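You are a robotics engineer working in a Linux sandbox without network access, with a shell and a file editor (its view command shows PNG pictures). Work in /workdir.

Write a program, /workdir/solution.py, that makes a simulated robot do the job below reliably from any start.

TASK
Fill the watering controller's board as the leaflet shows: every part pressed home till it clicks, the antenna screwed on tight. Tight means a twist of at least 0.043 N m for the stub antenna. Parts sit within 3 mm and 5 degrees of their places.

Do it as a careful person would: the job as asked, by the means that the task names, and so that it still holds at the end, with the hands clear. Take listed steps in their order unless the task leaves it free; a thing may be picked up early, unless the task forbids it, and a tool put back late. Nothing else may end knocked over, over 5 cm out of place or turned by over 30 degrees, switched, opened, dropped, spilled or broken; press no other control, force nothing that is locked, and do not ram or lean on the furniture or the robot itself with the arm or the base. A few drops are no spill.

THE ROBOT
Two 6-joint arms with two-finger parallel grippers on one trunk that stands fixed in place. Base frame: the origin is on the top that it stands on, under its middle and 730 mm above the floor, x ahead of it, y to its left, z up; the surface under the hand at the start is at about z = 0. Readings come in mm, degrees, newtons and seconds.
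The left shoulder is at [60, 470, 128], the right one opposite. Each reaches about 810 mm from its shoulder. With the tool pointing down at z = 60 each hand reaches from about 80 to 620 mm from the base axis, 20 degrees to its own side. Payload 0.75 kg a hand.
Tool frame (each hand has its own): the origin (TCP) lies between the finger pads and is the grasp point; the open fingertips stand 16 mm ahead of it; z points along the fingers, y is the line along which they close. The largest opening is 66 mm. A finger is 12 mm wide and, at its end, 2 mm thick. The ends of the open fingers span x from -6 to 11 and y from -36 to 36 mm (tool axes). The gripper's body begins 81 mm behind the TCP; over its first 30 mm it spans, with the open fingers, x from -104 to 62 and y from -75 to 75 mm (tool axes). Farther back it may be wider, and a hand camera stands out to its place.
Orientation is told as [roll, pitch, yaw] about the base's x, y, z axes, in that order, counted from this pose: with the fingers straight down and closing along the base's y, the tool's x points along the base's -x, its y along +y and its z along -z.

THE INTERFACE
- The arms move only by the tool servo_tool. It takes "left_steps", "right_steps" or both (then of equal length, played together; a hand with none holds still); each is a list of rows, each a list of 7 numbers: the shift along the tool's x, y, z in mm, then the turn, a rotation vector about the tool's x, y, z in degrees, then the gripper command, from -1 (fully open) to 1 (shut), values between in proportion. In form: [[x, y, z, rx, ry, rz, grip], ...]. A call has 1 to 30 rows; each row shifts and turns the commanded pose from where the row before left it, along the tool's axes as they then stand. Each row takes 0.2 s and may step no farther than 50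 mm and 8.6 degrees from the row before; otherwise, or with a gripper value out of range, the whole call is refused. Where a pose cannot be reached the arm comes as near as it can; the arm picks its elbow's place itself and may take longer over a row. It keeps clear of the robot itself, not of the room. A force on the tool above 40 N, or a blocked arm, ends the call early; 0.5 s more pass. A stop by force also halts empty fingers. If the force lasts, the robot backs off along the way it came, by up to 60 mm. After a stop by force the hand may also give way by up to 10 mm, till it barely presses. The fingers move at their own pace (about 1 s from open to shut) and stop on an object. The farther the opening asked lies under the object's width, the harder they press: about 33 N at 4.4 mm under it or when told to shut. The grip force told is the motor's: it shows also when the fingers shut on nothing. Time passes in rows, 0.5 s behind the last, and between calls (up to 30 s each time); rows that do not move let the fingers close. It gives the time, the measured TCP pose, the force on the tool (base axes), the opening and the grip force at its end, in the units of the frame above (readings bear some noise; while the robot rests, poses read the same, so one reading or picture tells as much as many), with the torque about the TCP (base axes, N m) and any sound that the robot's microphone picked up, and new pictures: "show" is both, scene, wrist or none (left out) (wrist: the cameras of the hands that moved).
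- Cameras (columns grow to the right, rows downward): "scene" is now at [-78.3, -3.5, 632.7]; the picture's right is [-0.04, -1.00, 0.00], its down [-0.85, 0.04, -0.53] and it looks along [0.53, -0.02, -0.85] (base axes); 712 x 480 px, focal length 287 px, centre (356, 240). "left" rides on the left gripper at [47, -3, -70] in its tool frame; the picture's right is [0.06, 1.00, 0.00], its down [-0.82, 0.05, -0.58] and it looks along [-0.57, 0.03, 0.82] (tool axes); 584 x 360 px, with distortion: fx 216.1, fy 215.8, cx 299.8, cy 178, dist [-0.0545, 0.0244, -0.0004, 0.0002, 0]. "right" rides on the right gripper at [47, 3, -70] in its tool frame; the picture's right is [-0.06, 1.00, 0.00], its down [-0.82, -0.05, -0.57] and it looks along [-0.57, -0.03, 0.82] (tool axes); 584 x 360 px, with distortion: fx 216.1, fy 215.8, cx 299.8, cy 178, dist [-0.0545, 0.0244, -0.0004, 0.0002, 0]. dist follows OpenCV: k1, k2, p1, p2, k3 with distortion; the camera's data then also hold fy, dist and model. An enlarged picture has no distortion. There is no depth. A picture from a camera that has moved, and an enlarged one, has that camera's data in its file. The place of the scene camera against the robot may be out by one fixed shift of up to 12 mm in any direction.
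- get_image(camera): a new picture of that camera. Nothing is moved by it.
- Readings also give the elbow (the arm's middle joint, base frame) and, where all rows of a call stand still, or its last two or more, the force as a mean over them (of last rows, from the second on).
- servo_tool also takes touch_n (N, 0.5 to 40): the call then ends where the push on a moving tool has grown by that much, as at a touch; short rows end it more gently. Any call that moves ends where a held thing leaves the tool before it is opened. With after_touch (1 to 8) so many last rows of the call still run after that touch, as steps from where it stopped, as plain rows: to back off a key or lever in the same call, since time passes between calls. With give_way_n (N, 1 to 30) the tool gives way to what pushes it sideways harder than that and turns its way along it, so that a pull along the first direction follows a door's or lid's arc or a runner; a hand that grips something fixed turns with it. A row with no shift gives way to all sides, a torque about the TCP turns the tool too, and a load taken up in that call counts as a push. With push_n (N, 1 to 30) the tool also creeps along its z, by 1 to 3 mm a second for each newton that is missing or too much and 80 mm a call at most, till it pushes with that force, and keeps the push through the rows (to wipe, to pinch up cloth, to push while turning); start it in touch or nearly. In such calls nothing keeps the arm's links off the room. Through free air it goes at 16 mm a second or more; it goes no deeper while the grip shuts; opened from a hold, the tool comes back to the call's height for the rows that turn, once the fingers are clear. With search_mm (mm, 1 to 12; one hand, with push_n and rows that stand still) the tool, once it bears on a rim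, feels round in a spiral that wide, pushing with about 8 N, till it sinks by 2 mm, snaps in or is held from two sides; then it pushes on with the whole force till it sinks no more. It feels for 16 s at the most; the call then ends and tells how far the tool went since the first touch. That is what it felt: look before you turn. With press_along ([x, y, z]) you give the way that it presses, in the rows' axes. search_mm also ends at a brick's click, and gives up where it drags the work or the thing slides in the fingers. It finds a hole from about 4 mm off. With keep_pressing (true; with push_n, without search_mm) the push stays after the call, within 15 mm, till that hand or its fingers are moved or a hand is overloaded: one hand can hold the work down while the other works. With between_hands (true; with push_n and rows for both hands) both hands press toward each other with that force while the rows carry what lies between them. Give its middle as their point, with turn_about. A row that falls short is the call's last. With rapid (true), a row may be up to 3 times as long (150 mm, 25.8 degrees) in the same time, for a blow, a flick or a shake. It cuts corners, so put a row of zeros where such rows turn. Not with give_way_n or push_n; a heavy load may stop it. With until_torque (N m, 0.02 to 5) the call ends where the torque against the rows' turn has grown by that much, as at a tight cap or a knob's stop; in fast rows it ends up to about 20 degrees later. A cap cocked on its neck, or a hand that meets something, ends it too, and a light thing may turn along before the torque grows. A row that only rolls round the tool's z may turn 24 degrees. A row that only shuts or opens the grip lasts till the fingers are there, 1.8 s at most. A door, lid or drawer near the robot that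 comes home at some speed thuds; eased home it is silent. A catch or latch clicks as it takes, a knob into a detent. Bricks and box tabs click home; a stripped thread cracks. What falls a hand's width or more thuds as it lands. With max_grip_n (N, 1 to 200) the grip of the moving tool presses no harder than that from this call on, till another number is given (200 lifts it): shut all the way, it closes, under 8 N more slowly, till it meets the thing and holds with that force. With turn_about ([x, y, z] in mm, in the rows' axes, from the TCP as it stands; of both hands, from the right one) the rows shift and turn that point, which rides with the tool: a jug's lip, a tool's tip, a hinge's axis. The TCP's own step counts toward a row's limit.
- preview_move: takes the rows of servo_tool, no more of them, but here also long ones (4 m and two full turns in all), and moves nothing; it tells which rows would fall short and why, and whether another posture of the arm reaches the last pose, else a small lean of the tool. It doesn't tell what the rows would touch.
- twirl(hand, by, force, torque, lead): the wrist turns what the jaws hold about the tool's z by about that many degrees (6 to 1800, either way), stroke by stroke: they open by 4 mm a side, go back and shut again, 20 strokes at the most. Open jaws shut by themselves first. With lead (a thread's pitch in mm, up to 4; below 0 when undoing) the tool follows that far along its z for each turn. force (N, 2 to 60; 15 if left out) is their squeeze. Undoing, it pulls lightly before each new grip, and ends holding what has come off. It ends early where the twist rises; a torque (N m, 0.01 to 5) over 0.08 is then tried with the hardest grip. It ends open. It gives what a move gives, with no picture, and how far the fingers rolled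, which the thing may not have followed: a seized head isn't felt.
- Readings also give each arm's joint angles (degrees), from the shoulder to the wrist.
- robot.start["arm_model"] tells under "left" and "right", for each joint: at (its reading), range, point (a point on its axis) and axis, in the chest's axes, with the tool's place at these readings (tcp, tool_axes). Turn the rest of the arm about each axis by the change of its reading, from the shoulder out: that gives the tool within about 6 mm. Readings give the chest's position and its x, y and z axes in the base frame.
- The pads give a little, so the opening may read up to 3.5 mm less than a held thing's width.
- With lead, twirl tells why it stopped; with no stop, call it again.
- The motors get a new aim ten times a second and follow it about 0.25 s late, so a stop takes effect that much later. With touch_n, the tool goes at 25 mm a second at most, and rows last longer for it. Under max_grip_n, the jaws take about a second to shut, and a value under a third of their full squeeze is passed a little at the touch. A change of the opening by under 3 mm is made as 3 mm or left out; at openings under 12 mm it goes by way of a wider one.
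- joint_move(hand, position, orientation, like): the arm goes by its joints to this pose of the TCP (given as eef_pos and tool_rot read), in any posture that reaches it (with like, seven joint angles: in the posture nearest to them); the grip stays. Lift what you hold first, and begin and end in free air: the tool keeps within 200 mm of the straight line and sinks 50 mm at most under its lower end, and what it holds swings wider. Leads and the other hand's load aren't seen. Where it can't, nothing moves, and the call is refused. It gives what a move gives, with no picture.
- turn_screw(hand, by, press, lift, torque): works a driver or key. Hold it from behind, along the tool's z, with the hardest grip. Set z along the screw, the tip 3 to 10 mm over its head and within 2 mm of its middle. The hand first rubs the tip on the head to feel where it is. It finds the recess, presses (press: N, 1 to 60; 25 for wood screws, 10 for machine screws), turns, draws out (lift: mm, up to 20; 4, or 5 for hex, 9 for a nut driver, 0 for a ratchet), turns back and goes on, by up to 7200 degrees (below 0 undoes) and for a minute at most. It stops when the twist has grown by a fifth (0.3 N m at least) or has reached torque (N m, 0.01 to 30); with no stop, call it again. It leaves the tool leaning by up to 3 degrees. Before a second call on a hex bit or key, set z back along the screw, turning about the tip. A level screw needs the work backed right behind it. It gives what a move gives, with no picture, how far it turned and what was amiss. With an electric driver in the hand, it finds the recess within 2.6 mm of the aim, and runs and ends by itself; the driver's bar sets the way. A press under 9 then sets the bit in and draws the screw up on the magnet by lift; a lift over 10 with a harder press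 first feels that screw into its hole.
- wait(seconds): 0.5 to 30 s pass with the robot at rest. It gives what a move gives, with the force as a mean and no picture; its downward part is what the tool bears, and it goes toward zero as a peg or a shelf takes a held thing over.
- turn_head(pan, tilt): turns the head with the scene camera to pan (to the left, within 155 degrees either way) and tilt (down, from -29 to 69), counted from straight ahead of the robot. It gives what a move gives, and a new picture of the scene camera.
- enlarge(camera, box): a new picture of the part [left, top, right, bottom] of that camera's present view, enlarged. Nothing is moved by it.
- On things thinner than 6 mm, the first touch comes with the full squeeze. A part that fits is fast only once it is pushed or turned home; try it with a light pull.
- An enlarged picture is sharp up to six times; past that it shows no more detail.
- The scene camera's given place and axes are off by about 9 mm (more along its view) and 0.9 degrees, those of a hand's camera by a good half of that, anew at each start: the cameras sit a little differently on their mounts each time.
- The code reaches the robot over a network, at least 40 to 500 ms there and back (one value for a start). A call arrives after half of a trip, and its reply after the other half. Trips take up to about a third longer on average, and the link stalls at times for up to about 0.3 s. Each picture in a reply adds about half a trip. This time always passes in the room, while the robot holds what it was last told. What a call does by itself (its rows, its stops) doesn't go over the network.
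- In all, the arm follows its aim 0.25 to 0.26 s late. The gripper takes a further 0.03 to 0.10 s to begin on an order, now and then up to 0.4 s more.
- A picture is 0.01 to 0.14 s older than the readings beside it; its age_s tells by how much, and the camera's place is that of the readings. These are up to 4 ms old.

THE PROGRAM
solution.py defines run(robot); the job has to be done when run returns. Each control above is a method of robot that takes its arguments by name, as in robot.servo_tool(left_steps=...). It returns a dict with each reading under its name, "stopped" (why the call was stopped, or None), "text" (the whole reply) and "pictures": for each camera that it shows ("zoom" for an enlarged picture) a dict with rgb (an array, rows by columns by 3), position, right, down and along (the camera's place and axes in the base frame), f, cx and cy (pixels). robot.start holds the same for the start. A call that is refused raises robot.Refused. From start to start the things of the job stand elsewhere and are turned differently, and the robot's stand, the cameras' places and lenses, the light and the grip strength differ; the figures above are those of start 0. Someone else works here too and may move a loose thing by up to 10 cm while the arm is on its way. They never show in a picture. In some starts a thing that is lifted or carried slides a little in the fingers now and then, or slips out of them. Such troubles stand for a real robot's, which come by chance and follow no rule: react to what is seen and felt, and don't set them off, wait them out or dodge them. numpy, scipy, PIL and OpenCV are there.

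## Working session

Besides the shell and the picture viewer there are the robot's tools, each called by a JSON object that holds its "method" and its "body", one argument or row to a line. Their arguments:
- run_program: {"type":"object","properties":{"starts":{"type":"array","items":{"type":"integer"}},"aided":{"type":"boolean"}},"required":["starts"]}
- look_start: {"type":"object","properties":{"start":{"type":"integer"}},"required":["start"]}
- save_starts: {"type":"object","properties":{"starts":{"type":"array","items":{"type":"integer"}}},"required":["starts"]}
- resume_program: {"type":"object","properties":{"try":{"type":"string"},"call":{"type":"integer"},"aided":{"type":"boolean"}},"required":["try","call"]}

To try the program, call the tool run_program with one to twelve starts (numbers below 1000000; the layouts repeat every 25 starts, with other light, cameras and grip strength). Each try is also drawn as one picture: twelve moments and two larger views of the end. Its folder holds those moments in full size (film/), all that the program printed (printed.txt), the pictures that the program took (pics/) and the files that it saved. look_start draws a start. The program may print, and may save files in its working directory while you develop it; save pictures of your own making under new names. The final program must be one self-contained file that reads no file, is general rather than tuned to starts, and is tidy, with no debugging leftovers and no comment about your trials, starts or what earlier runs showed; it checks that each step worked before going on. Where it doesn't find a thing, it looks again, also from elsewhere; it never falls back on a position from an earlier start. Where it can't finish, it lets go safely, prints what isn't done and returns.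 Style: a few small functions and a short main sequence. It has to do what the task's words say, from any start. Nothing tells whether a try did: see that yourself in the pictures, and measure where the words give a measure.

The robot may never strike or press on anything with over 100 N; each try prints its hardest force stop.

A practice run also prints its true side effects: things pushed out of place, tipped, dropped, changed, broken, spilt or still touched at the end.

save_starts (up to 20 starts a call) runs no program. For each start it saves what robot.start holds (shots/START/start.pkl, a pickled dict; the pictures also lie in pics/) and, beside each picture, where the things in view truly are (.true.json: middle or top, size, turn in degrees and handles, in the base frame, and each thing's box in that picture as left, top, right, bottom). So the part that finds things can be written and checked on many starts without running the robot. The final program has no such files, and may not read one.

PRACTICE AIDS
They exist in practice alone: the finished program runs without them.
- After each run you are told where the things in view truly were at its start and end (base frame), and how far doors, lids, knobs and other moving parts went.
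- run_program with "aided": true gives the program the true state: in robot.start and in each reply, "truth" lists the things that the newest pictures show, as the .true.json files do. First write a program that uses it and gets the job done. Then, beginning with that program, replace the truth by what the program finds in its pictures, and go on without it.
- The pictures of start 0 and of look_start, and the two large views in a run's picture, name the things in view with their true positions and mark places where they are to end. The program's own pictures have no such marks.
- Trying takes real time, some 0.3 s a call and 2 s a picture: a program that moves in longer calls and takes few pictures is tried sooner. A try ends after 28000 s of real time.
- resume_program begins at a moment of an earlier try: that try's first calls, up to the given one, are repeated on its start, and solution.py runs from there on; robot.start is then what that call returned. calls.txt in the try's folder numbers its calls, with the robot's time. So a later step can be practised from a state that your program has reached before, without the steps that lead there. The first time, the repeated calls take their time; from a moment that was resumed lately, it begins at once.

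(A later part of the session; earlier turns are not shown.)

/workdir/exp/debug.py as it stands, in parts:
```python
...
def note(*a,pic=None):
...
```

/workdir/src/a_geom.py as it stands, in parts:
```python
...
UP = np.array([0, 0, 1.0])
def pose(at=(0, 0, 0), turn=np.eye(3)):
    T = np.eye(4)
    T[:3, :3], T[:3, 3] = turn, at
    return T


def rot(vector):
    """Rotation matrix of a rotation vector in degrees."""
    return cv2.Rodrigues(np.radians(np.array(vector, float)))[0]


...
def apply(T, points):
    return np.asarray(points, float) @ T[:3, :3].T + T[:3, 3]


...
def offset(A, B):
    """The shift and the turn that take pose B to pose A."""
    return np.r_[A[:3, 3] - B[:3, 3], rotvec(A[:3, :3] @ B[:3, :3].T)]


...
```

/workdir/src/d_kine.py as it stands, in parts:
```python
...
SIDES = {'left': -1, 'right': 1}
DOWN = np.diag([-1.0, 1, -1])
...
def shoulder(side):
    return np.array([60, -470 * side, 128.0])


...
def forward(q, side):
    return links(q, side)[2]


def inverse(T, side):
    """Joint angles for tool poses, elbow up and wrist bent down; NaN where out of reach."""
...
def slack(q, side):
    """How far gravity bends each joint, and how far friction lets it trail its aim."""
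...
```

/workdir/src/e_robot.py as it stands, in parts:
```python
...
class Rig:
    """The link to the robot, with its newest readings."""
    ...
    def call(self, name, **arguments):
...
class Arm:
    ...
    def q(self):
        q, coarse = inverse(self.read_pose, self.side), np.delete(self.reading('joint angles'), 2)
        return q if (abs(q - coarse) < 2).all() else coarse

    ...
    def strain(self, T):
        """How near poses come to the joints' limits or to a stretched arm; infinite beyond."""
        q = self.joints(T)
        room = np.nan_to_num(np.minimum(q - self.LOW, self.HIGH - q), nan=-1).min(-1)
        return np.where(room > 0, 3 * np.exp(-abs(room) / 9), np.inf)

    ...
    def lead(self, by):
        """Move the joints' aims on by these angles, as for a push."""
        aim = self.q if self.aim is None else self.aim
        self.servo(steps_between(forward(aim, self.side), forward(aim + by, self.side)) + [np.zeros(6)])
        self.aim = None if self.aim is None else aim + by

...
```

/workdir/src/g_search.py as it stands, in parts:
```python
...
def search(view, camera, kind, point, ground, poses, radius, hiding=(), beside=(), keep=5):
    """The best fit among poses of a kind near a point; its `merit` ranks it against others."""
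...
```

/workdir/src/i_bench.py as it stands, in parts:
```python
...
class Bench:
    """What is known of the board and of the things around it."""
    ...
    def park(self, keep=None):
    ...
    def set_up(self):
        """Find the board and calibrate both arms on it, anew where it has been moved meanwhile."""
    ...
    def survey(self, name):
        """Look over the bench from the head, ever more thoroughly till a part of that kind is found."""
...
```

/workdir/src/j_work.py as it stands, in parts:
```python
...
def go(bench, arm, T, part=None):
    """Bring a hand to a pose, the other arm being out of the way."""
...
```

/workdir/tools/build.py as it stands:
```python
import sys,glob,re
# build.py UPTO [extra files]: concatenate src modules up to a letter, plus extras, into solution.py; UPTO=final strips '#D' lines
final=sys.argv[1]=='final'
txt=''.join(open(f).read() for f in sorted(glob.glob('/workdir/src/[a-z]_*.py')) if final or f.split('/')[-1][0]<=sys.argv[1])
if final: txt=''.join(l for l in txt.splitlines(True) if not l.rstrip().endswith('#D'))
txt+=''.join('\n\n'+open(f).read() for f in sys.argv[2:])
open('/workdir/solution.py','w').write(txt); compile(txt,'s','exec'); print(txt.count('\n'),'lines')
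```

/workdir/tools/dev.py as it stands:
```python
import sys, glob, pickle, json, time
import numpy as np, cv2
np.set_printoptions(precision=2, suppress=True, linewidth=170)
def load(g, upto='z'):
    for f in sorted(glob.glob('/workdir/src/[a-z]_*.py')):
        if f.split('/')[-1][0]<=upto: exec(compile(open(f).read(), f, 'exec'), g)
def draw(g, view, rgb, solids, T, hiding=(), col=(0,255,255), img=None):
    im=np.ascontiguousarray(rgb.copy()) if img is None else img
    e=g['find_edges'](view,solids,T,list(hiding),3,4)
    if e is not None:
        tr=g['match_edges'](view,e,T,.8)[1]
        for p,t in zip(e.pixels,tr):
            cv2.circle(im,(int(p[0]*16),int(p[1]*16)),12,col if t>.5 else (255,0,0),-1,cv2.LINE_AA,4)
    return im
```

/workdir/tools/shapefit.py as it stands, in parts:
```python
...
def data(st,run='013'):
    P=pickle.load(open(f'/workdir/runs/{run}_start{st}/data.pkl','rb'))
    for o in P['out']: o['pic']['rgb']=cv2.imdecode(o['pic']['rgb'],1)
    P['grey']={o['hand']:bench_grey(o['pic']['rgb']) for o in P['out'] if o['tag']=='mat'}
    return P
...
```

View /workdir/tmp/a.png

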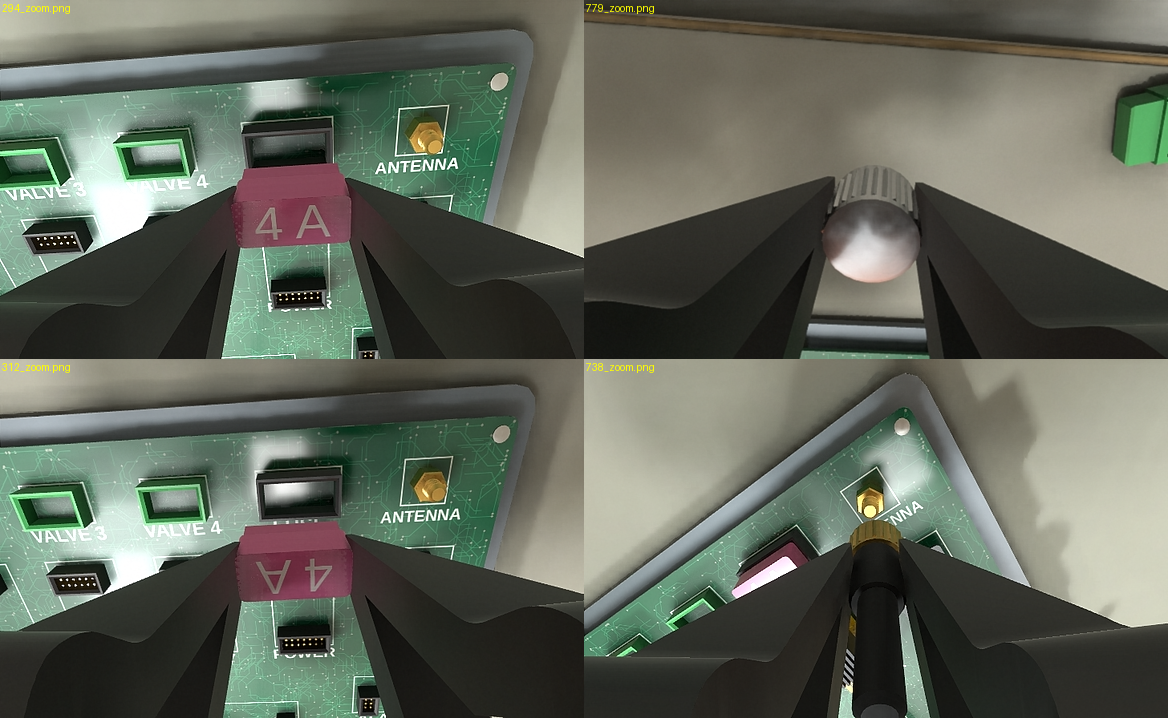

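```bash
cd /workdir && grep -i termin truth_all.txt | head -12 | cut -c1-260; python - <<'E'
import json,glob
f=sorted(glob.glob('shots/0/pics/*scene.true.json'))
j=json.load(open(f[0]))
for t in (j if isinstance(j,list) else j.get('things',j))[:16]:
    if 'term' in str(t): print(t)
E
cut -c1-200 runs/014_start26/log.txt | grep -n -A42 "===== fuse" | head -70
```

```text
  terminal block       [458.0, -22.0, 17.0] [20.0, 12.0, 21.0] -71.0 90 [11.0, 23.0] 
  terminal block       [465.0, -76.0, 17.0] [20.0, 12.0, 21.0] 29.0 90 [11.0, 23.0] 
  terminal block       [470.0, 158.0, 17.0] [20.0, 12.0, 21.0] 10.0 90 [11.0, 23.0] 
  terminal block       [500.0, -86.0, 17.0] [20.0, 12.0, 21.0] 178.0 90 [11.0, 23.0] 
  terminal block       [411.0, -86.0, 17.0] [20.0, 12.0, 21.0] -114.0 90 [11.0, 23.0] 
  terminal block       [420.0, -197.0, 17.0] [20.0, 12.0, 21.0] 122.0 90 [11.0, 23.0] 
  terminal block       [452.0, -126.0, 17.0] [20.0, 12.0, 21.0] -139.0 90 [11.0, 23.0] 
  terminal block       [466.0, -5.0, 17.0] [20.0, 12.0, 21.0] 16.0 90 [11.0, 23.0] 
  terminal block       [380.0, -170.0, 17.0] [20.0, 12.0, 21.0] -1.0 90 [11.0, 23.0] 
  terminal block       [448.0, -15.0, 17.0] [20.0, 12.0, 21.0] 88.0 90 [11.0, 23.0] 
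  terminal block       [491.0, 217.0, 17.0] [20.0, 12.0, 21.0] -73.0 90 [11.0, 23.0] 
  terminal block       [492.0, 27.0, 17.0] [20.0, 12.0, 21.0] -118.0 90 [11.0, 23.0] 
{'name': 'terminal block', 'centre': [470.0, 158.0, 17.0], 'size': [20.0, 12.0, 21.0], 'yaw': 10.0, 'tilt': 90, 'foot_top_z': [11.0, 23.0], 'box': [287, 186, 296, 194]}
{'name': 'terminal block', 'centre': [458.0, -22.0, 17.0], 'size': [20.0, 12.0, 21.0], 'yaw': -71.0, 'tilt': 90, 'foot_top_z': [11.0, 23.0], 'box': [353, 187, 362, 197]}
{'name': 'terminal block', 'centre': [465.0, -76.0, 17.0], 'size': [20.0, 12.0, 21.0], 'yaw': 29.0, 'tilt': 90, 'foot_top_z': [11.0, 23.0], 'box': [371, 184, 382, 194]}
{'name': 'terminal block', 'centre': [500.0, -86.0, 17.0], 'size': [20.0, 12.0, 21.0], 'yaw': 178.0, 'tilt': 90, 'foot_top_z': [11.0, 23.0], 'box': [375, 176, 383, 184]}
185:241 422s ===== fuse [64. 72.] [ 233.6 -319.7   17.6]
186-241 422s plan right 337 26.00 lean 50.24 40.00 to [339.  -79.6  24. ] 0.00 cost 7.89
187-242 429s   reply servo_tool right hand out of reach, approached as far as the arm can: row 30 (row 30: the arm would meet the robot's body; short by 4.0 mm and 2.0 degrees)
188-244 430s sight fuse 0.86 613.24 moved [ 1.   0.1 -0.4] 179.76 tilt 90.14 drop -0.25 #49
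189-244 430s plan right 157 26.00 lean 40.14 50.00 to [ 234.  -320.    11.3] 0.00 cost 13.26
190-248 438s at part [-0.1  0.5  0.1]
191-249 439s gripped 24.80 26.00 [ 0.7 -0.5  0.5]
192-251 440s held 0.89 [ 1.  -0.2 -0.6  0.4  0.5  0. ] gap 24.80 #50
193-253 446s held 0.65 [ 0.1 -0.   0.  -0.1  0.4 -0. ] gap 24.80 #51
194-255 449s put [-1.4  2.2  0.6  0.4  0.1  0.1] [-7.4 -1.3  9. ]
195:257 452s ===== fuse [64. 72.] [ 234.  -320.    21.8]
196-257 452s plan right 229 12.00 lean 0.00 0.00 to [339.  -79.6  24. ] 0.00 cost 1.20
197-259 456s sight fuse 0.89 565.14 moved [-1.5  1.6  0.4] 179.51 tilt 0.38 drop 0.25 #52
198-259 456s plan right 320 26.00 lean 0.38 0.00 to [339.  -79.6  24. ] 0.00 cost 1.21
199-261 460s sight fuse 0.86 568.22 moved [ 0.1  0.2 -0. ] 179.88 tilt 0.19 drop 0.00 #53
200-261 460s plan right 320 26.00 lean 0.19 0.00 to [339.  -79.6  24. ] 0.00 cost -0.30
201-263 468s sight fuse 0.87 549.36 moved [-0.1 -0.2 -0.1] 179.99 tilt 0.10 drop -0.25 #54
202-263 468s plan right 320 26.00 lean 0.10 0.00 to [339.  -79.6  24. ] 0.00 cost -0.29
203-265 475s sight fuse 0.84 505.47 moved [ 0.  -0.1 -0. ] 0.35 tilt 0.26 drop 0.00 #55
204-265 475s plan right 320 26.00 lean 0.26 0.00 to [339.  -79.6  24. ] 0.00 cost -0.29
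205-269 480s at part [-0.4  1.4  0.8]
206-270 482s gripped 24.80 26.00 [-0.4  0.6  1.1]
207-272 483s held 0.84 [ 0.4 -0.  -0.2 -0.1 -0.1  0.1] gap 24.80 #56
208-275 492s held 0.89 [-0.2  0.   0.3 -0.2 -0.2 -0.1] gap 24.80 #57
209-275 492s seat 0.73 551.93 [-0.   0.  -0.1  0.  -0.   0. ] #58
210-277 494s held 0.89 [ 0.2  0.1 -0.4 -0.2  0.2 -0.1] gap 24.80 #59
211-277 494s seat 0.77 461.20 [-0.2  0.2  0.2  0.  -0.1 -0.1] #60
212-277 494s over [-1.8 -0.9 15.8 -0.2  0.3  0.3] [ 2.  15.8]
213-279 495s held 0.87 [ 0.1  0.  -0.1 -0.2 -0.  -0.1] gap 24.80 #61
214-279 495s seat 0.78 462.85 [ 0.4 -0.1 -0.1 -0.   0.  -0. ] #62
215-279 495s over [-0.5  0.1 12.6  0.  -0.3  0. ] [ 0.5 12.6]
216-280 498s down [0.  0.1 5.4 0.3 0.1 0.3] [ 2.1  2.3 12.7]
217-281 499s push 4 [335.6 -80.   57.2] [-3.6 -4.9  9.6]
218-282 500s   reply servo_tool heard: snap
219-282 500s push 8 [336.1 -80.   53.5] [ 4.3  4.8 11.8]
220-283 501s home [0.1 0.  0.7 0.3 0.2 0.2]
221-284 501s held 0.65 [-2.6  0.1  0.4 -0.1 -7.3  0.1] gap 24.80 #63
222-284 501s seat 0.81 439.75 [-0.  -0.1  0.2  0.   0.1 -0. ] #64
223-286 504s ===== relay [-112.   26.] [293.4 327.8  23.5]
224-286 504s plan left 224 15.50 lean 0.77 0.00 to [294.3  96.7  24. ] 0.00 cost 0.12
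225-289 515s sight relay 0.87 1534.95 moved [-1.5  0.1 -0.3] 1.08 tilt 0.31 drop 0.00 #65
226-289 515s plan left 224 15.50 lean 0.31 0.00 to [294.3  96.7  24. ] 0.00 cost -1.38
227-292 520s at part [-0.4  0.4 -0.3]
228-293 522s gripped 14.20 15.50 [-0.6  0.8 -1.4]
229-295 523s held 0.87 [-0.  -0.1 -0.5  0.2  0.4 -0.2] gap 14.20 #66
230-298 537s held 0.86 [ 0.2 -0.2 -0.3  0.9 -0.   0.3] gap 14.20 #67
231-298 537s seat 0.86 371.18 [-0.7  0.   0.1 -0.   0.3 -0. ] #68
232-300 539s held 0.89 [ 0.   0.1 -0.2 -0.2 -0.3 -0. ] gap 14.20 #69
233-300 539s seat 0.84 346.21 [ 0.2  0.2 -0.3 -0.  -0.2 -0. ] #70
234-300 539s over [-1.3  0.3 11.2 -0.5  0.2 -0.1] [ 1.3 11.2]
235-302 540s held 0.89 [-0.  0.  0. -0. -0. -0.] gap 14.20 #71
236-302 540s seat 0.84 352.21 [-0.  -0.1 -0.   0.  -0.   0. ] #72
237-302 540s over [ 0.   0.3 11.5  0.2 -0.3 -0.1] [ 0.3 11.5]
```

```bash
cd /workdir
cat > exp/e15.py <<'E'
def _run(robot):
    bench = Bench(Rig(robot)); out=dict(hyst=[],prev=[])
    bench.set_up(); bench.survey('knob')
    out.update(board=bench.board,mat=bench.mat,fix=[s.corners for s in bench.fixtures],parts=[(p.name,p.pose) for p in bench.loose],
               arms=[(a.base,a.zero,a.mount) for a in bench.arms])
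    rng=np.random.default_rng(int(abs(bench.board[0,3])*1000))
    for arm in bench.arms:
        for (u,v),R in (((60,-50),DOWN),((20,72),rot([0,-45,0])@DOWN)):
            T=pose(apply(bench.board,(arm.side*u,v,70)),R)
            go(bench,arm,T)
            band=slack(arm.q,arm.side)[1]; rec=[(arm.aim,arm.q)]
            for k in [.33]*9+[-.33]*12+[1]*4+[-2.3,-.3,-.3,2.3,.3,.3]:
                arm.lead(band*k); rec.append((arm.aim,arm.q))
            arm.rig.call('wait',seconds=3); rec.append((arm.aim,arm.q))
            out['hyst'].append((arm.hand,band,rec))
        bench.park()
        for n in range(40):
            az=rng.uniform(-20,90); d=rot([0,0,arm.side*az])[:,0]; h=rng.uniform(15,70)
            R=rot(rot([0,0,rng.uniform(0,360)])[:,0]*rng.uniform(0,45)*(n%2))@rot([0,0,rng.uniform(0,360)])@DOWN
            Ts=[pose(shoulder(arm.side)*[1,1,0]+d*r+h*UP,R) for r in np.arange(340,100,-8.5)]
            if not np.isfinite(arm.strain(Ts[0])): continue
            Ts=[forward(arm.aim,arm.side)]+Ts
            rows=[[*map(float,offset(inv(a)@b,np.eye(4))),-1.] for a,b in zip(Ts,Ts[1:])]
            try: r=arm.rig.call('preview_move',**{arm.hand+'_steps':rows}); out['prev'].append((arm.side,Ts[1:],r['text']))
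            except Trouble as t: note('x',t)
    pickle.dump(out,open('data.pkl','wb'))
E
python tools/build.py z exp/debug.py exp/e15.py
```

```text
1685 lines
```

{"method": "run_program", "body": {
  "starts": [6,9,21]
}}

```text
start 6: the program ran to its end; ended at 262 s after 262 calls; force stops 0; side effects: none; picture: runs/015_start6/film.png
truly, at the start (base frame, mm): carrier board middle [329.0, -15.0, 26.0], turned -90.0 degrees; valve relay middle [353.0, 177.0, 23.0], turned -95.0 degrees; terminal block middle [508.0, 135.0, 17.0], turned 93.0 degrees; valve relay middle [197.0, 362.0, 18.0], turned 109.0 degrees; terminal block middle [516.0, 193.0, 17.0], turned 23.0 degrees; valve relay middle [267.0, 241.0, 23.0], turned 52.0 degrees; terminal block middle [473.0, -132.0, 17.0], turned 128.0 degrees; valve relay middle [458.0, 198.0, 23.0], turned 53.0 degrees; terminal block middle [471.0, 47.0, 17.0], turned -163.0 degrees; power module middle [334.0, -210.0, 23.0], turned -88.0 degrees; wireless board middle [344.0, -343.0, 20.0], turned 170.0 degrees; main controller middle [268.0, 180.0, 20.0], turned -89.0 degrees; timer board middle [196.0, 271.0, 15.0], turned -86.0 degrees; soil sensor board middle [347.0, 374.0, 21.0], turned -90.0 degrees; display module middle [240.0, -335.0, 19.0], turned 86.0 degrees; alarm buzzer middle [312.0, -278.0, 21.0], turned 175.0 degrees
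truly, at the end (base frame, mm): carrier board middle [329.0, -15.0, 26.0], turned -90.0 degrees; valve relay middle [353.0, 177.0, 23.0], turned -95.0 degrees; terminal block middle [508.0, 135.0, 17.0], turned 93.0 degrees; valve relay middle [197.0, 362.0, 18.0], turned 109.0 degrees; terminal block middle [516.0, 193.0, 17.0], turned 23.0 degrees; valve relay middle [267.0, 241.0, 23.0], turned 52.0 degrees; terminal block middle [473.0, -132.0, 17.0], turned 128.0 degrees; valve relay middle [458.0, 198.0, 23.0], turned 53.0 degrees; terminal block middle [471.0, 47.0, 17.0], turned -163.0 degrees; power module middle [334.0, -210.0, 23.0], turned -88.0 degrees; wireless board middle [344.0, -343.0, 20.0], turned 170.0 degrees; main controller middle [268.0, 180.0, 20.0], turned -89.0 degrees; timer board middle [196.0, 271.0, 15.0], turned -86.0 degrees; soil sensor board middle [347.0, 374.0, 21.0], turned -90.0 degrees; display module middle [240.0, -335.0, 19.0], turned 86.0 degrees; alarm buzzer middle [312.0, -278.0, 21.0], turned 175.0 degrees
seated 0 real 387 []

start 9: the program ran to its end; ended at 306 s after 258 calls; force stops 0; side effects: none; picture: runs/015_start9/film.png
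truly, at the start (base frame, mm): carrier board middle [328.0, -65.0, 26.0], turned -90.0 degrees; valve relay middle [354.0, 127.0, 23.0], turned -95.0 degrees; terminal block middle [369.0, -241.0, 17.0], turned 15.0 degrees; valve relay middle [335.0, 379.0, 12.0], turned 67.0 degrees; terminal block middle [463.0, -17.0, 17.0], turned 126.0 degrees; valve relay middle [291.0, 163.0, 23.0], turned -96.0 degrees; terminal block middle [510.0, -66.0, 17.0], turned 146.0 degrees; valve relay middle [446.0, 150.0, 23.0], turned 103.0 degrees; terminal block middle [503.0, -11.0, 17.0], turned -151.0 degrees; power module middle [491.0, -273.0, 23.0], turned -172.0 degrees; wireless board middle [316.0, -332.0, 20.0], turned -93.0 degrees; main controller middle [171.0, 39.0, 9.0], turned -107.0 degrees; timer board middle [196.0, 338.0, 10.0], turned -28.0 degrees; soil sensor board middle [236.0, 190.0, 21.0], turned -5.0 degrees; display module middle [167.0, -51.0, 8.0], turned -138.0 degrees; alarm buzzer middle [158.0, -291.0, 10.0], turned -30.0 degrees
truly, at the end (base frame, mm): carrier board middle [328.0, -65.0, 26.0], turned -90.0 degrees; valve relay middle [354.0, 127.0, 23.0], turned -95.0 degrees; terminal block middle [369.0, -241.0, 17.0], turned 15.0 degrees; valve relay middle [335.0, 379.0, 12.0], turned 67.0 degrees; terminal block middle [463.0, -17.0, 17.0], turned 126.0 degrees; valve relay middle [291.0, 163.0, 23.0], turned -96.0 degrees; terminal block middle [510.0, -66.0, 17.0], turned 146.0 degrees; valve relay middle [446.0, 150.0, 23.0], turned 103.0 degrees; terminal block middle [503.0, -11.0, 17.0], turned -151.0 degrees; power module middle [491.0, -273.0, 23.0], turned -172.0 degrees; wireless board middle [316.0, -332.0, 20.0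], turned -93.0 degrees; main controller middle [171.0, 39.0, 9.0], turned -107.0 degrees; timer board middle [196.0, 338.0, 10.0], turned -28.0 degrees; soil sensor board middle [236.0, 190.0, 21.0], turned -5.0 degrees; display module middle [167.0, -51.0, 8.0], turned -138.0 degrees; alarm buzzer middle [158.0, -291.0, 10.0], turned -30.0 degrees
seated 0 real 424 []

start 21: the program ran to its end; ended at 272 s after 261 calls; force stops 0; side effects: none; picture: runs/015_start21/film.png
truly, at the start (base frame, mm): carrier board middle [329.0, -65.0, 26.0], turned -90.0 degrees; valve relay middle [345.0, 119.0, 23.0], turned 0.0 degrees; terminal block middle [403.0, 107.0, 17.0], turned 166.0 degrees; valve relay middle [176.0, 273.0, 12.0], turned 163.0 degrees; terminal block middle [516.0, -24.0, 17.0], turned -26.0 degrees; valve relay middle [349.0, 287.0, 23.0], turned 7.0 degrees; terminal block middle [522.0, -278.0, 17.0], turned -155.0 degrees; valve relay middle [483.0, 104.0, 23.0], turned 121.0 degrees; terminal block middle [470.0, -265.0, 17.0], turned 150.0 degrees; power module middle [334.0, -260.0, 23.0], turned -88.0 degrees; wireless board middle [249.0, -255.0, 20.0], turned 64.0 degrees; main controller middle [232.0, 120.0, 20.0], turned 76.0 degrees; timer board middle [284.0, 208.0, 20.0], turned -171.0 degrees; soil sensor board middle [228.0, 211.0, 21.0], turned 17.0 degrees; display module middle [194.0, -355.0, 10.0], turned -103.0 degrees; alarm buzzer middle [180.0, -124.0, 10.0], turned 62.0 degrees
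truly, at the end (base frame, mm): carrier board middle [329.0, -65.0, 26.0], turned -90.0 degrees; valve relay middle [345.0, 119.0, 23.0], turned 0.0 degrees; terminal block middle [403.0, 107.0, 17.0], turned 166.0 degrees; valve relay middle [176.0, 273.0, 12.0], turned 163.0 degrees; terminal block middle [516.0, -24.0, 17.0], turned -26.0 degrees; valve relay middle [349.0, 287.0, 23.0], turned 7.0 degrees; terminal block middle [522.0, -278.0, 17.0], turned -155.0 degrees; valve relay middle [483.0, 104.0, 23.0], turned 121.0 degrees; terminal block middle [470.0, -265.0, 17.0], turned 150.0 degrees; power module middle [334.0, -260.0, 23.0], turned -88.0 degrees; wireless board middle [249.0, -255.0, 20.0], turned 64.0 degrees; main controller middle [232.0, 120.0, 20.0], turned 76.0 degrees; timer board middle [284.0, 208.0, 20.0], turned -171.0 degrees; soil sensor board middle [228.0, 211.0, 21.0], turned 17.0 degrees; display module middle [194.0, -355.0, 10.0], turned -103.0 degrees; alarm buzzer middle [180.0, -124.0, 10.0], turned 62.0 degrees
seated 0 real 404 []
```

```bash
cd /workdir && cat > tmp/hy.py <<'E'
import pickle,numpy as np,matplotlib
np.set_printoptions(precision=2,suppress=True,linewidth=200)
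matplotlib.use('Agg'); import matplotlib.pyplot as plt
fig,ax=plt.subplots(3,6,figsize=(18,8))
for i,st in enumerate((6,9,21)):
    d=pickle.load(open(f'runs/015_start{st}/data.pkl','rb'))
    for hand,band,rec in d['hyst']:
        a=np.array([r[0] for r in rec]);q=np.array([r[1] for r in rec])
        for j in range(6): ax[i,j].plot((a-a[0])[:,j]/band[j],(q-q[0])[:,j]/band[j],'.-',lw=.6,ms=3); ax[i,j].grid(True)
plt.tight_layout();plt.savefig('tmp/a.png',dpi=80)
print(d['prev'][0][2][:600]); print(d['prev'][1][2][:600])
E
python tmp/hy.py 2>&1 | tail -20; grep -c found runs/015*/log.txt; grep -v "found\|sight\|fingers" runs/015_start9/log.txt | cut -c1-200 | head -20
```

```text
Traceback (most recent call last):
  File "/workdir/tmp/hy.py", line 1, in <module>
    import pickle,numpy as np,matplotlib
ModuleNotFoundError: No module named 'matplotlib'
runs/015_start21/log.txt:19
runs/015_start6/log.txt:19
runs/015_start9/log.txt:18
5 6s board 0.79 [331.7 -65.1  10.9]
20 30s calibrated left [ 4.4  0.   1.3  0.1  0.1  0.2  0.1 -0.1  2.3  2.3 -1.3  0.2  0.  -0.  -0.3] 1.52
23 37s board 0.78 [331.8 -65.1  24. ]
41 62s calibrated right [ 7.  -0.6  1.  -1.1 -0.   0.2  2.9  1.3  0.9 -7.5 -3.7 -5.2 -0.1  0.  -0.7] 1.12
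44 69s board 0.78 [331.8 -65.1  24. ]
46 69s board 0.78 [331.8 -65.1  24. ]
```

```bash
cd /workdir && cat > tmp/hy.py <<'E'
import pickle,numpy as np,cv2
np.set_printoptions(precision=2,suppress=True,linewidth=200)
im=np.full((720,1440,3),255,np.uint8)
cols=[(255,0,0),(0,150,0),(0,0,255),(200,0,200)]
for i,st in enumerate((6,9,21)):
    d=pickle.load(open(f'runs/015_start{st}/data.pkl','rb'))
    for n,(hand,band,rec) in enumerate(d['hyst']):
        a=np.array([r[0] for r in rec]);q=np.array([r[1] for r in rec])
        for j in range(6):
            P=lambda x,y:(int(j*240+70+x*45),int(i*240+190-y*45))
            if n==0:
                for g in range(-1,4): cv2.line(im,P(g,-1),P(g,4),(220,220,220)); cv2.line(im,P(-1.4,g),P(3.5,g),(220,220,220))
            pts=[P(x,y) for x,y in zip((a-a[0])[:,j]/band[j],(q-q[0])[:,j]/band[j])]
            cv2.polylines(im,[np.int32(pts)],False,cols[n],1,cv2.LINE_AA)
            for p in pts: cv2.circle(im,p,2,cols[n],-1)
cv2.imwrite('tmp/a.png',im)
print(d['prev'][0][2][:600]); print(d['prev'][1][2][:600])
E
python tmp/hy.py 2>&1 | tail -20
```

```text
left hand would fall short: row 23, 24, 25, 26, 27, 28, 29 (row 23: the arm would meet the robot's body; short by 4.0 mm and 0.0 degrees; no clear posture reaches the last pose from here)
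left hand would fall short: row 21, 22, 23, 24, 25, 26, 27, 28, 29 (row 21: the arm would meet the robot's body; short by 4.0 mm and 0.0 degrees; no clear posture reaches the last pose from here)
```

View /workdir/tmp/a.png

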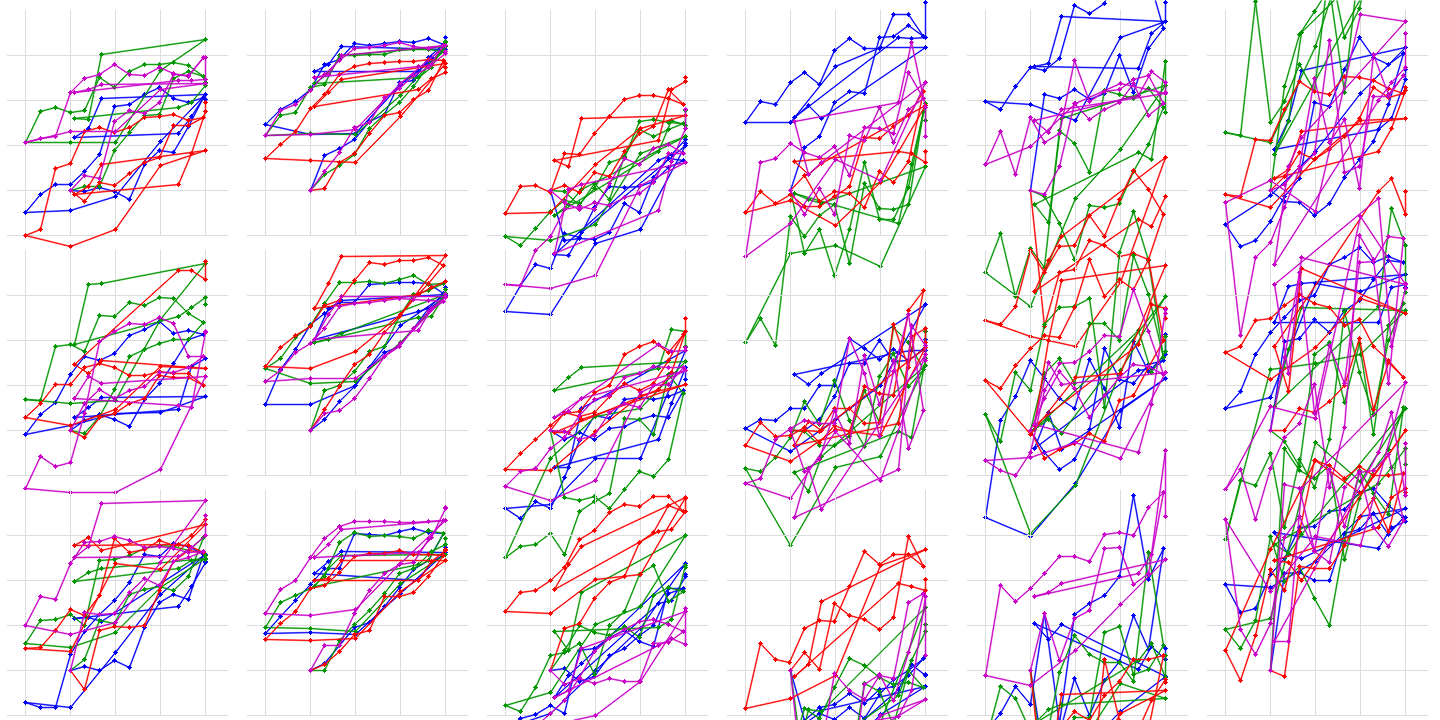

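```bash
cd /workdir && cat tmp/servo_fit.py | head -40; python - <<'E'
import sys; sys.path.insert(0,'tools')
from dev import *
load(globals(),'e')
for st in (0,2,4):
    d=pickle.load(open(f'runs/008_start{st}/data.pkl','rb'))
    out=d['out'] if isinstance(d,dict) else d
    E=[];Q=[]
    for o in out:
        if o['tag']!='board': continue
        r=o['read'];h=o['hand']
        T=pose(r[h+'_eef_pos'],Rotation.from_euler('xyz',r[h+'_tool_rot'],degrees=True).as_matrix()@DOWN)
        q=np.delete(r[h+'_joint angles'],2)
        E.append(np.r_[SIDES[h],offset(T,forward(q,SIDES[h]))]); Q.append(inverse(T,SIDES[h])-q)
    E=np.array(E);Q=np.array(Q)
    for s in (-1,1): print(st,s,E[E[:,0]==s,1:].mean(0),E[E[:,0]==s,1:].std(0),Q[E[:,0]==s].std(0))
print(r[h+'_eef_pos'],r[h+'_tool_rot'],r[h+'_joint angles'],r[h+'_force'],r[h+'_ft_torque'])
E
```

```text
import sys; sys.path.insert(0,'tools')
from dev import *
load(globals(),'d')
from scipy.optimize import least_squares
def loads(q,s):
    e,w,T=links(q,s); o=shoulder(s); fwd=rot([0,0,s*q[0]])[:,0]; c=w+90*T[:3,2]
    # levers (m) about shoulder / elbow / roll / pitch
    ax=[rot([0,0,s*q[0]])[:,1]]*2+[unit(w-e),rot([0,0,s*q[0]])@rot([0,q[1]+q[2],0])@rot([0,0,s*q[3]])[:,1]]
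    tq=lambda p,o,a:np.cross(p-o,[0,0,-1e-3])@a
    return np.array([0,tq(e,o,ax[0])*.9+tq(w,o,ax[0])*.5+tq(c,o,ax[0]),tq(w,e,ax[0])*.5+tq(c,e,ax[0]),s*tq(c,w,ax[2]),tq(c,w,ax[3]),0])
for st in (1,3):
  L=pickle.load(open(f'runs/009_start{st}/servo.pkl','rb'))
  for h in SIDES:
    s=SIDES[h]; R=[l for l in L if l[0]==h]
    G=np.array([loads(l[2],s) for l in R]); QC=np.array([l[2] for l in R]); Q=np.array([l[3] for l in R])
    def sim(p,j,closed=False):
        a,b,c,k,d=p; out=[]; e=0
        for i in range(len(R)):
            dq=QC[i,j]-QC[i-1,j] if i else 0
            sag=a*G[i,j]; band=b+c*abs(G[i,j])
            if closed and i: e=Q[i-1,j]-QC[i-1,j]-a*G[i-1,j]
            e=np.clip(e-dq*(1-k),-band,band)*(1-d*(R[i][1]=='wait')); out.append(e+sag)
        return np.array(out)
    E=np.zeros_like(Q); E2=E.copy()
    for j in range(6):
        o=least_squares(lambda p:np.r_[(sim(p,j)-(Q-QC)[:,j])[1:],(p-[0,.3,0,0,0])*.02],[1,.3,0,0.1,0.1]); E[:,j]=Q[:,j]-QC[:,j]-sim(o.x,j); E2[:,j]=Q[:,j]-QC[:,j]-sim(o.x,j,True)
        print(st,h,j,o.x,'rms %.2f closed %.2f'%(E[1:,j].std(),E2[1:,j].std()),'load',G[:,j].min().round(2),G[:,j].max().round(2))
    C=np.array([forward(q,s)[:3,3]-forward(q-e,s)[:3,3] for q,e in zip(Q,E)])[1:]
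    print('   cart rms',C.std(0),'max',abs(C).max(0))
0 -1 [-0.25  0.35  0.3   0.01  0.01  0.04] [0.24 0.23 0.32 0.05 0.05 0.05] [ 0.03  0.13  0.24 80.18 76.75 92.58]
0 1 [-0.13 -0.34  0.19  0.    0.02 -0.07] [0.36 0.18 0.38 0.07 0.06 0.05] [0.04 0.04 0.06 0.06 0.07 0.06]
2 -1 [-0.28  0.26  0.22  0.    0.02  0.03] [0.3  0.29 0.31 0.05 0.05 0.05] [  0.04   0.05   0.07  88.53  75.64 107.64]
2 1 [-0.15 -0.3   0.13 -0.01  0.02 -0.04] [0.33 0.25 0.33 0.04 0.06 0.05] [ 0.04  0.13  0.28 37.5  23.34 37.49]
4 -1 [-0.13  0.36  0.41 -0.01  0.    0.05] [0.27 0.21 0.29 0.06 0.04 0.04] [ 0.03  0.04  0.07 80.18 69.82 92.57]
4 1 [-0.13 -0.38  0.25  0.    0.   -0.06] [0.31 0.18 0.3  0.05 0.05 0.05] [ 0.04  0.04  0.08 51.75 45.88 51.77]
[233.4, -67.1, 127.3] [-10.5, 12.6, 144.8] [73.6, 13.4, 0.0, 93.4, -16.4, 67.9, -66.9] [4.1, 13.8, -1.0] [0.3, 0.07, 0.04]
```

```bash
cd /workdir && python - <<'E'
import sys; sys.path.insert(0,'tools')
from dev import *
load(globals(),'e')
d=pickle.load(open(f'runs/015_start21/data.pkl','rb'))
for hand,band,rec in d['hyst'][:1]:
    s=SIDES[hand]; print(band, rec[0][1])
    for a,q in rec: print((a-rec[0][0])[1].round(2), q-rec[0][1], offset(forward(q,s),forward(rec[0][1],s)))
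E
```

```text
[0.15 0.9  0.45 0.18 0.2  0.17] [68.41 36.76 61.2  -6.67 80.51 64.71]
0.0 [0. 0. 0. 0. 0. 0.] [0. 0. 0. 0. 0. 0.]
0.3 [ 0.01  0.12  0.02 -0.2  -0.41  0.37] [ 1.   -1.   -1.1  -0.22 -0.28  0.28]
0.59 [-0.    0.49 -0.12 -0.15 -0.28  0.37] [ 0.9  -0.9  -3.8   0.09 -0.11  0.31]
0.89 [ 0.03  0.86 -0.07 -0.14 -0.04  0.34] [ 0.1   0.2  -7.5   0.71  0.14  0.28]
1.18 [ 0.01  0.94  0.14 -0.09 -0.2   0.34] [-0.    0.6  -9.4   0.82  0.23  0.29]
1.48 [ 0.14  1.27  0.22 -0.13 -0.05  0.51] [ -1.4    1.2  -12.8    1.33   0.39   0.34]
1.77 [ 0.23  1.64  0.34 -0.08  0.04  0.53] [ -2.7    1.9  -16.9    1.85   0.65   0.29]
2.07 [ 0.25  2.01  0.44 -0.07  0.24  0.59] [ -3.5    3.2  -20.8    2.47   0.9    0.35]
2.37 [ 0.24  2.19  0.76 -0.02  0.09  0.51] [ -3.9    4.2  -24.1    2.78   1.07   0.28]
2.66 [0.39 2.72 0.82 0.05 0.54 0.58] [ -6.2    5.8  -29.2    3.72   1.49   0.26]
2.37 [ 0.41  2.74  0.81 -0.    0.4   0.62] [ -6.1    5.3  -29.3    3.61   1.4    0.25]
2.07 [ 0.42  2.82  0.23 -0.04  0.77  0.69] [ -5.6    4.2  -27.1    3.5    1.31   0.34]
1.77 [ 0.38  2.77  0.28 -0.1   0.42  0.67] [ -4.7    3.4  -26.9    3.19   1.14   0.32]
1.48 [ 0.39  2.68  0.4  -0.19  0.33  0.61] [ -4.5    3.6  -26.7    3.18   1.03   0.22]
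1.18 [ 0.29  2.7   0.32 -0.15  0.3   0.6 ] [ -3.7    3.5  -26.5    3.08   1.05   0.31]
0.89 [ 0.23  2.72  0.22 -0.2   0.25  0.54] [ -2.8    3.2  -26.1    2.97   0.95   0.3 ]
0.59 [ 0.18  2.02  0.2  -0.18 -0.24  0.54] [ -1.6    1.   -19.6    1.84   0.55   0.3 ]
0.3 [ 0.13  2.01 -0.43 -0.21  0.25  0.42] [ -0.6    0.3  -16.3    1.73   0.46   0.29]
0.0 [ 0.05  1.71 -0.36 -0.36 -0.15  0.36] [  1.    -0.5  -13.8    1.2    0.1    0.24]
-0.3 [-0.13  1.39 -0.44 -0.32 -0.07  0.23] [  2.5   -0.2  -10.4    0.9    0.03   0.3 ]
-0.59 [-0.12  1.06 -0.49 -0.41 -0.19  0.22] [ 3.1  -0.9  -7.1   0.48 -0.24  0.26]
-0.89 [-0.11  0.72 -0.58 -0.6  -0.27  0.32] [ 3.9  -1.6  -3.3   0.05 -0.61  0.31]
0.01 [-0.13  0.75 -0.44 -0.51 -0.41  0.31] [ 3.7  -1.5  -4.4   0.06 -0.51  0.31]
0.91 [ 0.06  0.7  -0.   -0.38 -0.39  0.41] [ 1.   -0.6  -6.3   0.38 -0.23  0.25]
1.8 [ 0.25  1.53  0.42 -0.18 -0.19  0.58] [ -2.4    1.4  -16.2    1.63   0.47   0.28]
2.7 [ 0.38  2.33  1.06 -0.07 -0.03  0.61] [ -5.4    4.7  -26.9    3.09   1.14   0.21]
0.64 [ 0.16  2.36  0.07 -0.16  0.2   0.42] [ -1.9    2.3  -22.1    2.46   0.8    0.26]
0.37 [ 0.17  2.16 -0.06 -0.3   0.14  0.44] [ -1.2    1.5  -19.5    2.14   0.52   0.23]
0.1 [ 0.17  1.92 -0.28 -0.44  0.21  0.52] [ -0.4    0.8  -16.1    1.82   0.25   0.3 ]
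2.16 [ 0.21  1.79  0.67 -0.08  0.    0.46] [ -3.1    3.3  -19.9    2.26   0.81   0.23]
2.43 [0.28 2.16 0.69 0.02 0.1  0.54] [ -4.3    3.7  -23.5    2.69   1.08   0.27]
2.7 [ 0.36  2.29  0.93 -0.02  0.05  0.56] [ -5.2    4.4  -25.9    2.99   1.15   0.2 ]
2.7 [ 0.36  2.44  0.96 -0.02  0.1   0.57] [ -5.4    4.8  -27.4    3.2    1.23   0.22]
```

```bash
cd /workdir && cat > tmp/hy2.py <<'E'
import sys,re; sys.path.insert(0,'tools')
from dev import *
load(globals(),'e')
P=[]
for st in (6,9,21):
  d=pickle.load(open(f'runs/015_start{st}/data.pkl','rb')); P+=d['prev']
  for hand,band,rec in d['hyst']:
    s=SIDES[hand]; e=np.array([a+slack(q,s)[0]-q for a,q in rec])
    up=e[[7,8,9,24,25,30,31]].mean(0); dn=e[[18,19,20,21,27,28]].mean(0)
    print(st,hand[0],'half',(up-dn)/2/band,'mid',(up+dn)/2,'first',e[0]/band,'creep',e[-1]-e[-2])
B=[]
for s,Ts,t in P:
    m=re.search(r"row (\d+): the arm would meet",t)
    if m: B.append((s,Ts[int(m[1])-1],Ts[max(int(m[1])-2,0)],int(m[1])))
    else: print(t[:150])
print(len(P),len(B))
pickle.dump(B,open('tmp/selfcol.pkl','wb'))
E
python tmp/hy2.py | cut -c1-200 | head -30
```

```text
6 l half [0.83 1.08 0.26 0.7  0.97 0.24] mid [-0.05 -0.04  0.07 -0.01 -0.03  0.02] first [-0.54  1.24 -1.71  1.35  1.56 -0.11] creep [ 0.02 -0.14  0.04 -0.14 -0.08 -0.04]
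6 l half [ 0.97  1.05  0.43  0.39  0.09 -0.4 ] mid [-0.01 -0.15  0.13 -0.1   0.01 -0.  ] first [ 0.81  0.99 -0.63 -2.45 -1.    2.38] creep [-0.01  0.   -0.15  0.07  0.23  0.02]
6 r half [0.78 1.   0.57 1.   0.71 0.73] mid [ 0.03  0.02 -0.07 -0.04  0.01  0.11] first [-0.45  0.72 -0.35 -0.94 -2.66  0.62] creep [-0.03 -0.09 -0.05 -0.05 -0.   -0.01]
6 r half [ 1.03  1.05  0.46  0.77  0.88 -0.61] mid [ 0.07  0.01 -0.   -0.06 -0.   -0.07] first [ 1.32  1.22 -1.55 -0.38  0.47 -0.76] creep [-0.07 -0.05 -0.19  0.12  0.04 -0.13]
9 l half [1.   0.99 0.4  0.85 0.86 0.65] mid [ 0.02 -0.09  0.35 -0.04 -0.14  0.05] first [-0.13  0.93 -0.81 -0.28 -1.19  1.67] creep [ 0.   -0.16  0.12 -0.05 -0.09  0.01]
9 l half [ 1.01  0.98  0.37  0.49  0.51 -0.11] mid [ 0.06  0.23 -0.29 -0.07  0.07 -0.02] first [ 1.33  1.38 -2.13 -1.44  0.52 -0.29] creep [ 0.02 -0.1   0.15 -0.11 -0.07  0.18]
9 r half [0.99 0.96 0.6  0.48 1.01 1.02] mid [-0.02 -0.12  0.18  0.01 -0.05 -0.07] first [ 0.04  1.35 -0.2  -0.27  0.24  0.66] creep [-0.06  0.   -0.13  0.06  0.04 -0.09]
9 r half [ 0.81  1.03  0.57  0.56  0.75 -0.4 ] mid [ 0.06 -0.02 -0.05 -0.04 -0.03  0.03] first [-0.42  0.94 -0.87 -1.4  -0.89  0.69] creep [-0.   -0.05 -0.03  0.06  0.01 -0.02]
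21 l half [0.45 1.07 0.23 0.43 1.   0.81] mid [-0.01  0.16 -0.2   0.09  0.03  0.04] first [-0.25  1.   -1.25 -1.98 -0.89  1.69] creep [-0.   -0.15 -0.03 -0.   -0.05 -0.02]
21 l half [ 0.99  1.03  0.47  0.49  0.93 -0.11] mid [-0.01  0.18 -0.22  0.03  0.07 -0.17] first [ 0.55  1.06 -0.8  -2.02 -1.33  1.18] creep [-0.01 -0.14  0.03 -0.03 -0.1   0.06]
21 r half [0.8  1.08 0.73 0.38 0.73 0.1 ] mid [ 0.04 -0.01 -0.03 -0.04  0.04  0.14] first [ 1.17  0.62  1.28 -0.34 -2.31  2.3 ] creep [-0.01 -0.01 -0.14 -0.05  0.01  0.02]
21 r half [ 1.05  1.03  0.63  0.26  0.76 -0.21] mid [ 0.09 -0.08  0.18 -0.23 -0.07  0.26] first [ 1.76  1.23 -0.98 -3.54  0.58  3.13] creep [-0.07 -0.02 -0.36  0.24  0.29 -0.2 ]
left hand would fall short: row 1, 2, 3, 4, 5, 6, 7, 8, 9, 10, 11, 12, 13, 14, 15, 16, 17, 18, 19, 20, 21, 22, 23, 24, 25, 26, 27, 28, 29 (row 1: join
left hand would fall short: row 1, 2, 3, 4, 5, 6, 7, 8, 9, 10, 11, 12, 13, 14, 15, 16, 17, 18, 19, 20, 21, 22, 23, 24, 25, 26, 27, 28, 29 (row 1: join
left hand would fall short: row 1, 2, 3, 4, 5, 6, 7, 8, 9, 10, 11, 12, 13, 14, 15, 16, 17, 18, 19, 20, 21, 22, 23, 24, 25, 26, 27, 28, 29 (row 1: join
left hand would fall short: row 1, 2, 3, 4, 5, 6, 7, 8, 9, 10, 11, 12, 13, 14, 15, 16, 17, 18, 19, 20, 21, 22, 23, 24, 25, 26, 27, 28, 29 (row 1: join
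right hand would fall short: row 1, 2, 3, 4, 5, 6, 7, 8, 9, 10, 11, 12, 13, 14, 15, 16, 17, 18, 19, 20, 21, 22, 23, 24, 25, 26, 27, 28, 29 (row 1: joi
right hand would fall short: row 1, 2, 3, 4, 5, 6, 7, 8, 9, 10, 11, 12, 13, 14, 15, 16, 17, 18, 19, 20, 21, 22, 23, 24, 25, 26, 27, 28, 29 (row 1: joi
right hand would fall short: row 1, 2, 3, 4, 5, 6, 7, 8, 9, 10, 11, 12, 13, 14, 15, 16, 17, 18, 19, 20, 21, 22, 23, 24, 25, 26, 27, 28, 29 (row 1: joi
right hand would fall short: row 1, 2, 3, 4, 5, 6, 7, 8, 9, 10, 11, 12, 13, 14, 15, 16, 17, 18, 19, 20, 21, 22, 23, 24, 25, 26, 27, 28, 29 (row 1: joi
right hand would fall short: row 1, 2, 3, 4, 5, 6, 7, 8, 9, 10, 11, 12, 13, 14, 15, 16, 17, 18, 19, 20, 21, 22, 23, 24, 25, 26, 27, 28, 29 (row 1: joi
right hand would fall short: row 1, 2, 3, 4, 5, 6, 7, 8, 9, 10, 11, 12, 13, 14, 15, 16, 17, 18, 19, 20, 21, 22, 23, 24, 25, 26, 27, 28, 29 (row 1: joi
right hand would fall short: row 1, 2, 3, 4, 5, 6, 7, 8, 9, 10, 11, 12, 13, 14, 15, 16, 17, 18, 19, 20, 21, 22, 23, 24, 25, 26, 27, 28, 29 (row 1: joi
left hand would fall short: row 1, 2, 3, 4, 5, 6, 7, 8, 9, 10, 11, 12, 13, 14, 15, 16, 17, 18, 19, 20, 21, 22, 23, 24, 25, 26, 27, 28, 29 (row 1: join
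right hand would fall short: row 1, 2, 3, 4, 5, 6, 7, 8, 9, 10, 11, 12, 13, 14, 15, 16, 17, 18, 19, 20, 21, 22, 23, 24, 25, 26, 27, 28, 29 (row 1: joi
right hand would fall short: row 1, 2, 3, 4, 5, 6, 7, 8, 9, 10, 11, 12, 13, 14, 15, 16, 17, 18, 19, 20, 21, 22, 23, 24, 25, 26, 27, 28, 29 (row 1: joi
right hand would fall short: row 1, 2, 3, 4, 5, 6, 7, 8, 9, 10, 11, 12, 13, 14, 15, 16, 17, 18, 19, 20, 21, 22, 23, 24, 25, 26, 27, 28, 29 (row 1: joi
right hand would fall short: row 1, 2, 3, 4, 5, 6, 7, 8, 9, 10, 11, 12, 13, 14, 15, 16, 17, 18, 19, 20, 21, 22, 23, 24, 25, 26, 27, 28, 29 (row 1: joi
left hand would fall short: row 1, 2, 3, 4, 5, 6, 7, 8, 9, 10, 11, 12, 13, 14, 15, 16, 17, 18, 19, 20, 21, 22, 23, 24, 25, 26, 27, 28, 29 (row 1: join
left hand would fall short: row 1, 2, 3, 4, 5, 6, 7, 8, 9, 10, 11, 12, 13, 14, 15, 16, 17, 18, 19, 20, 21, 22, 23, 24, 25, 26, 27, 28, 29 (row 1: join
```

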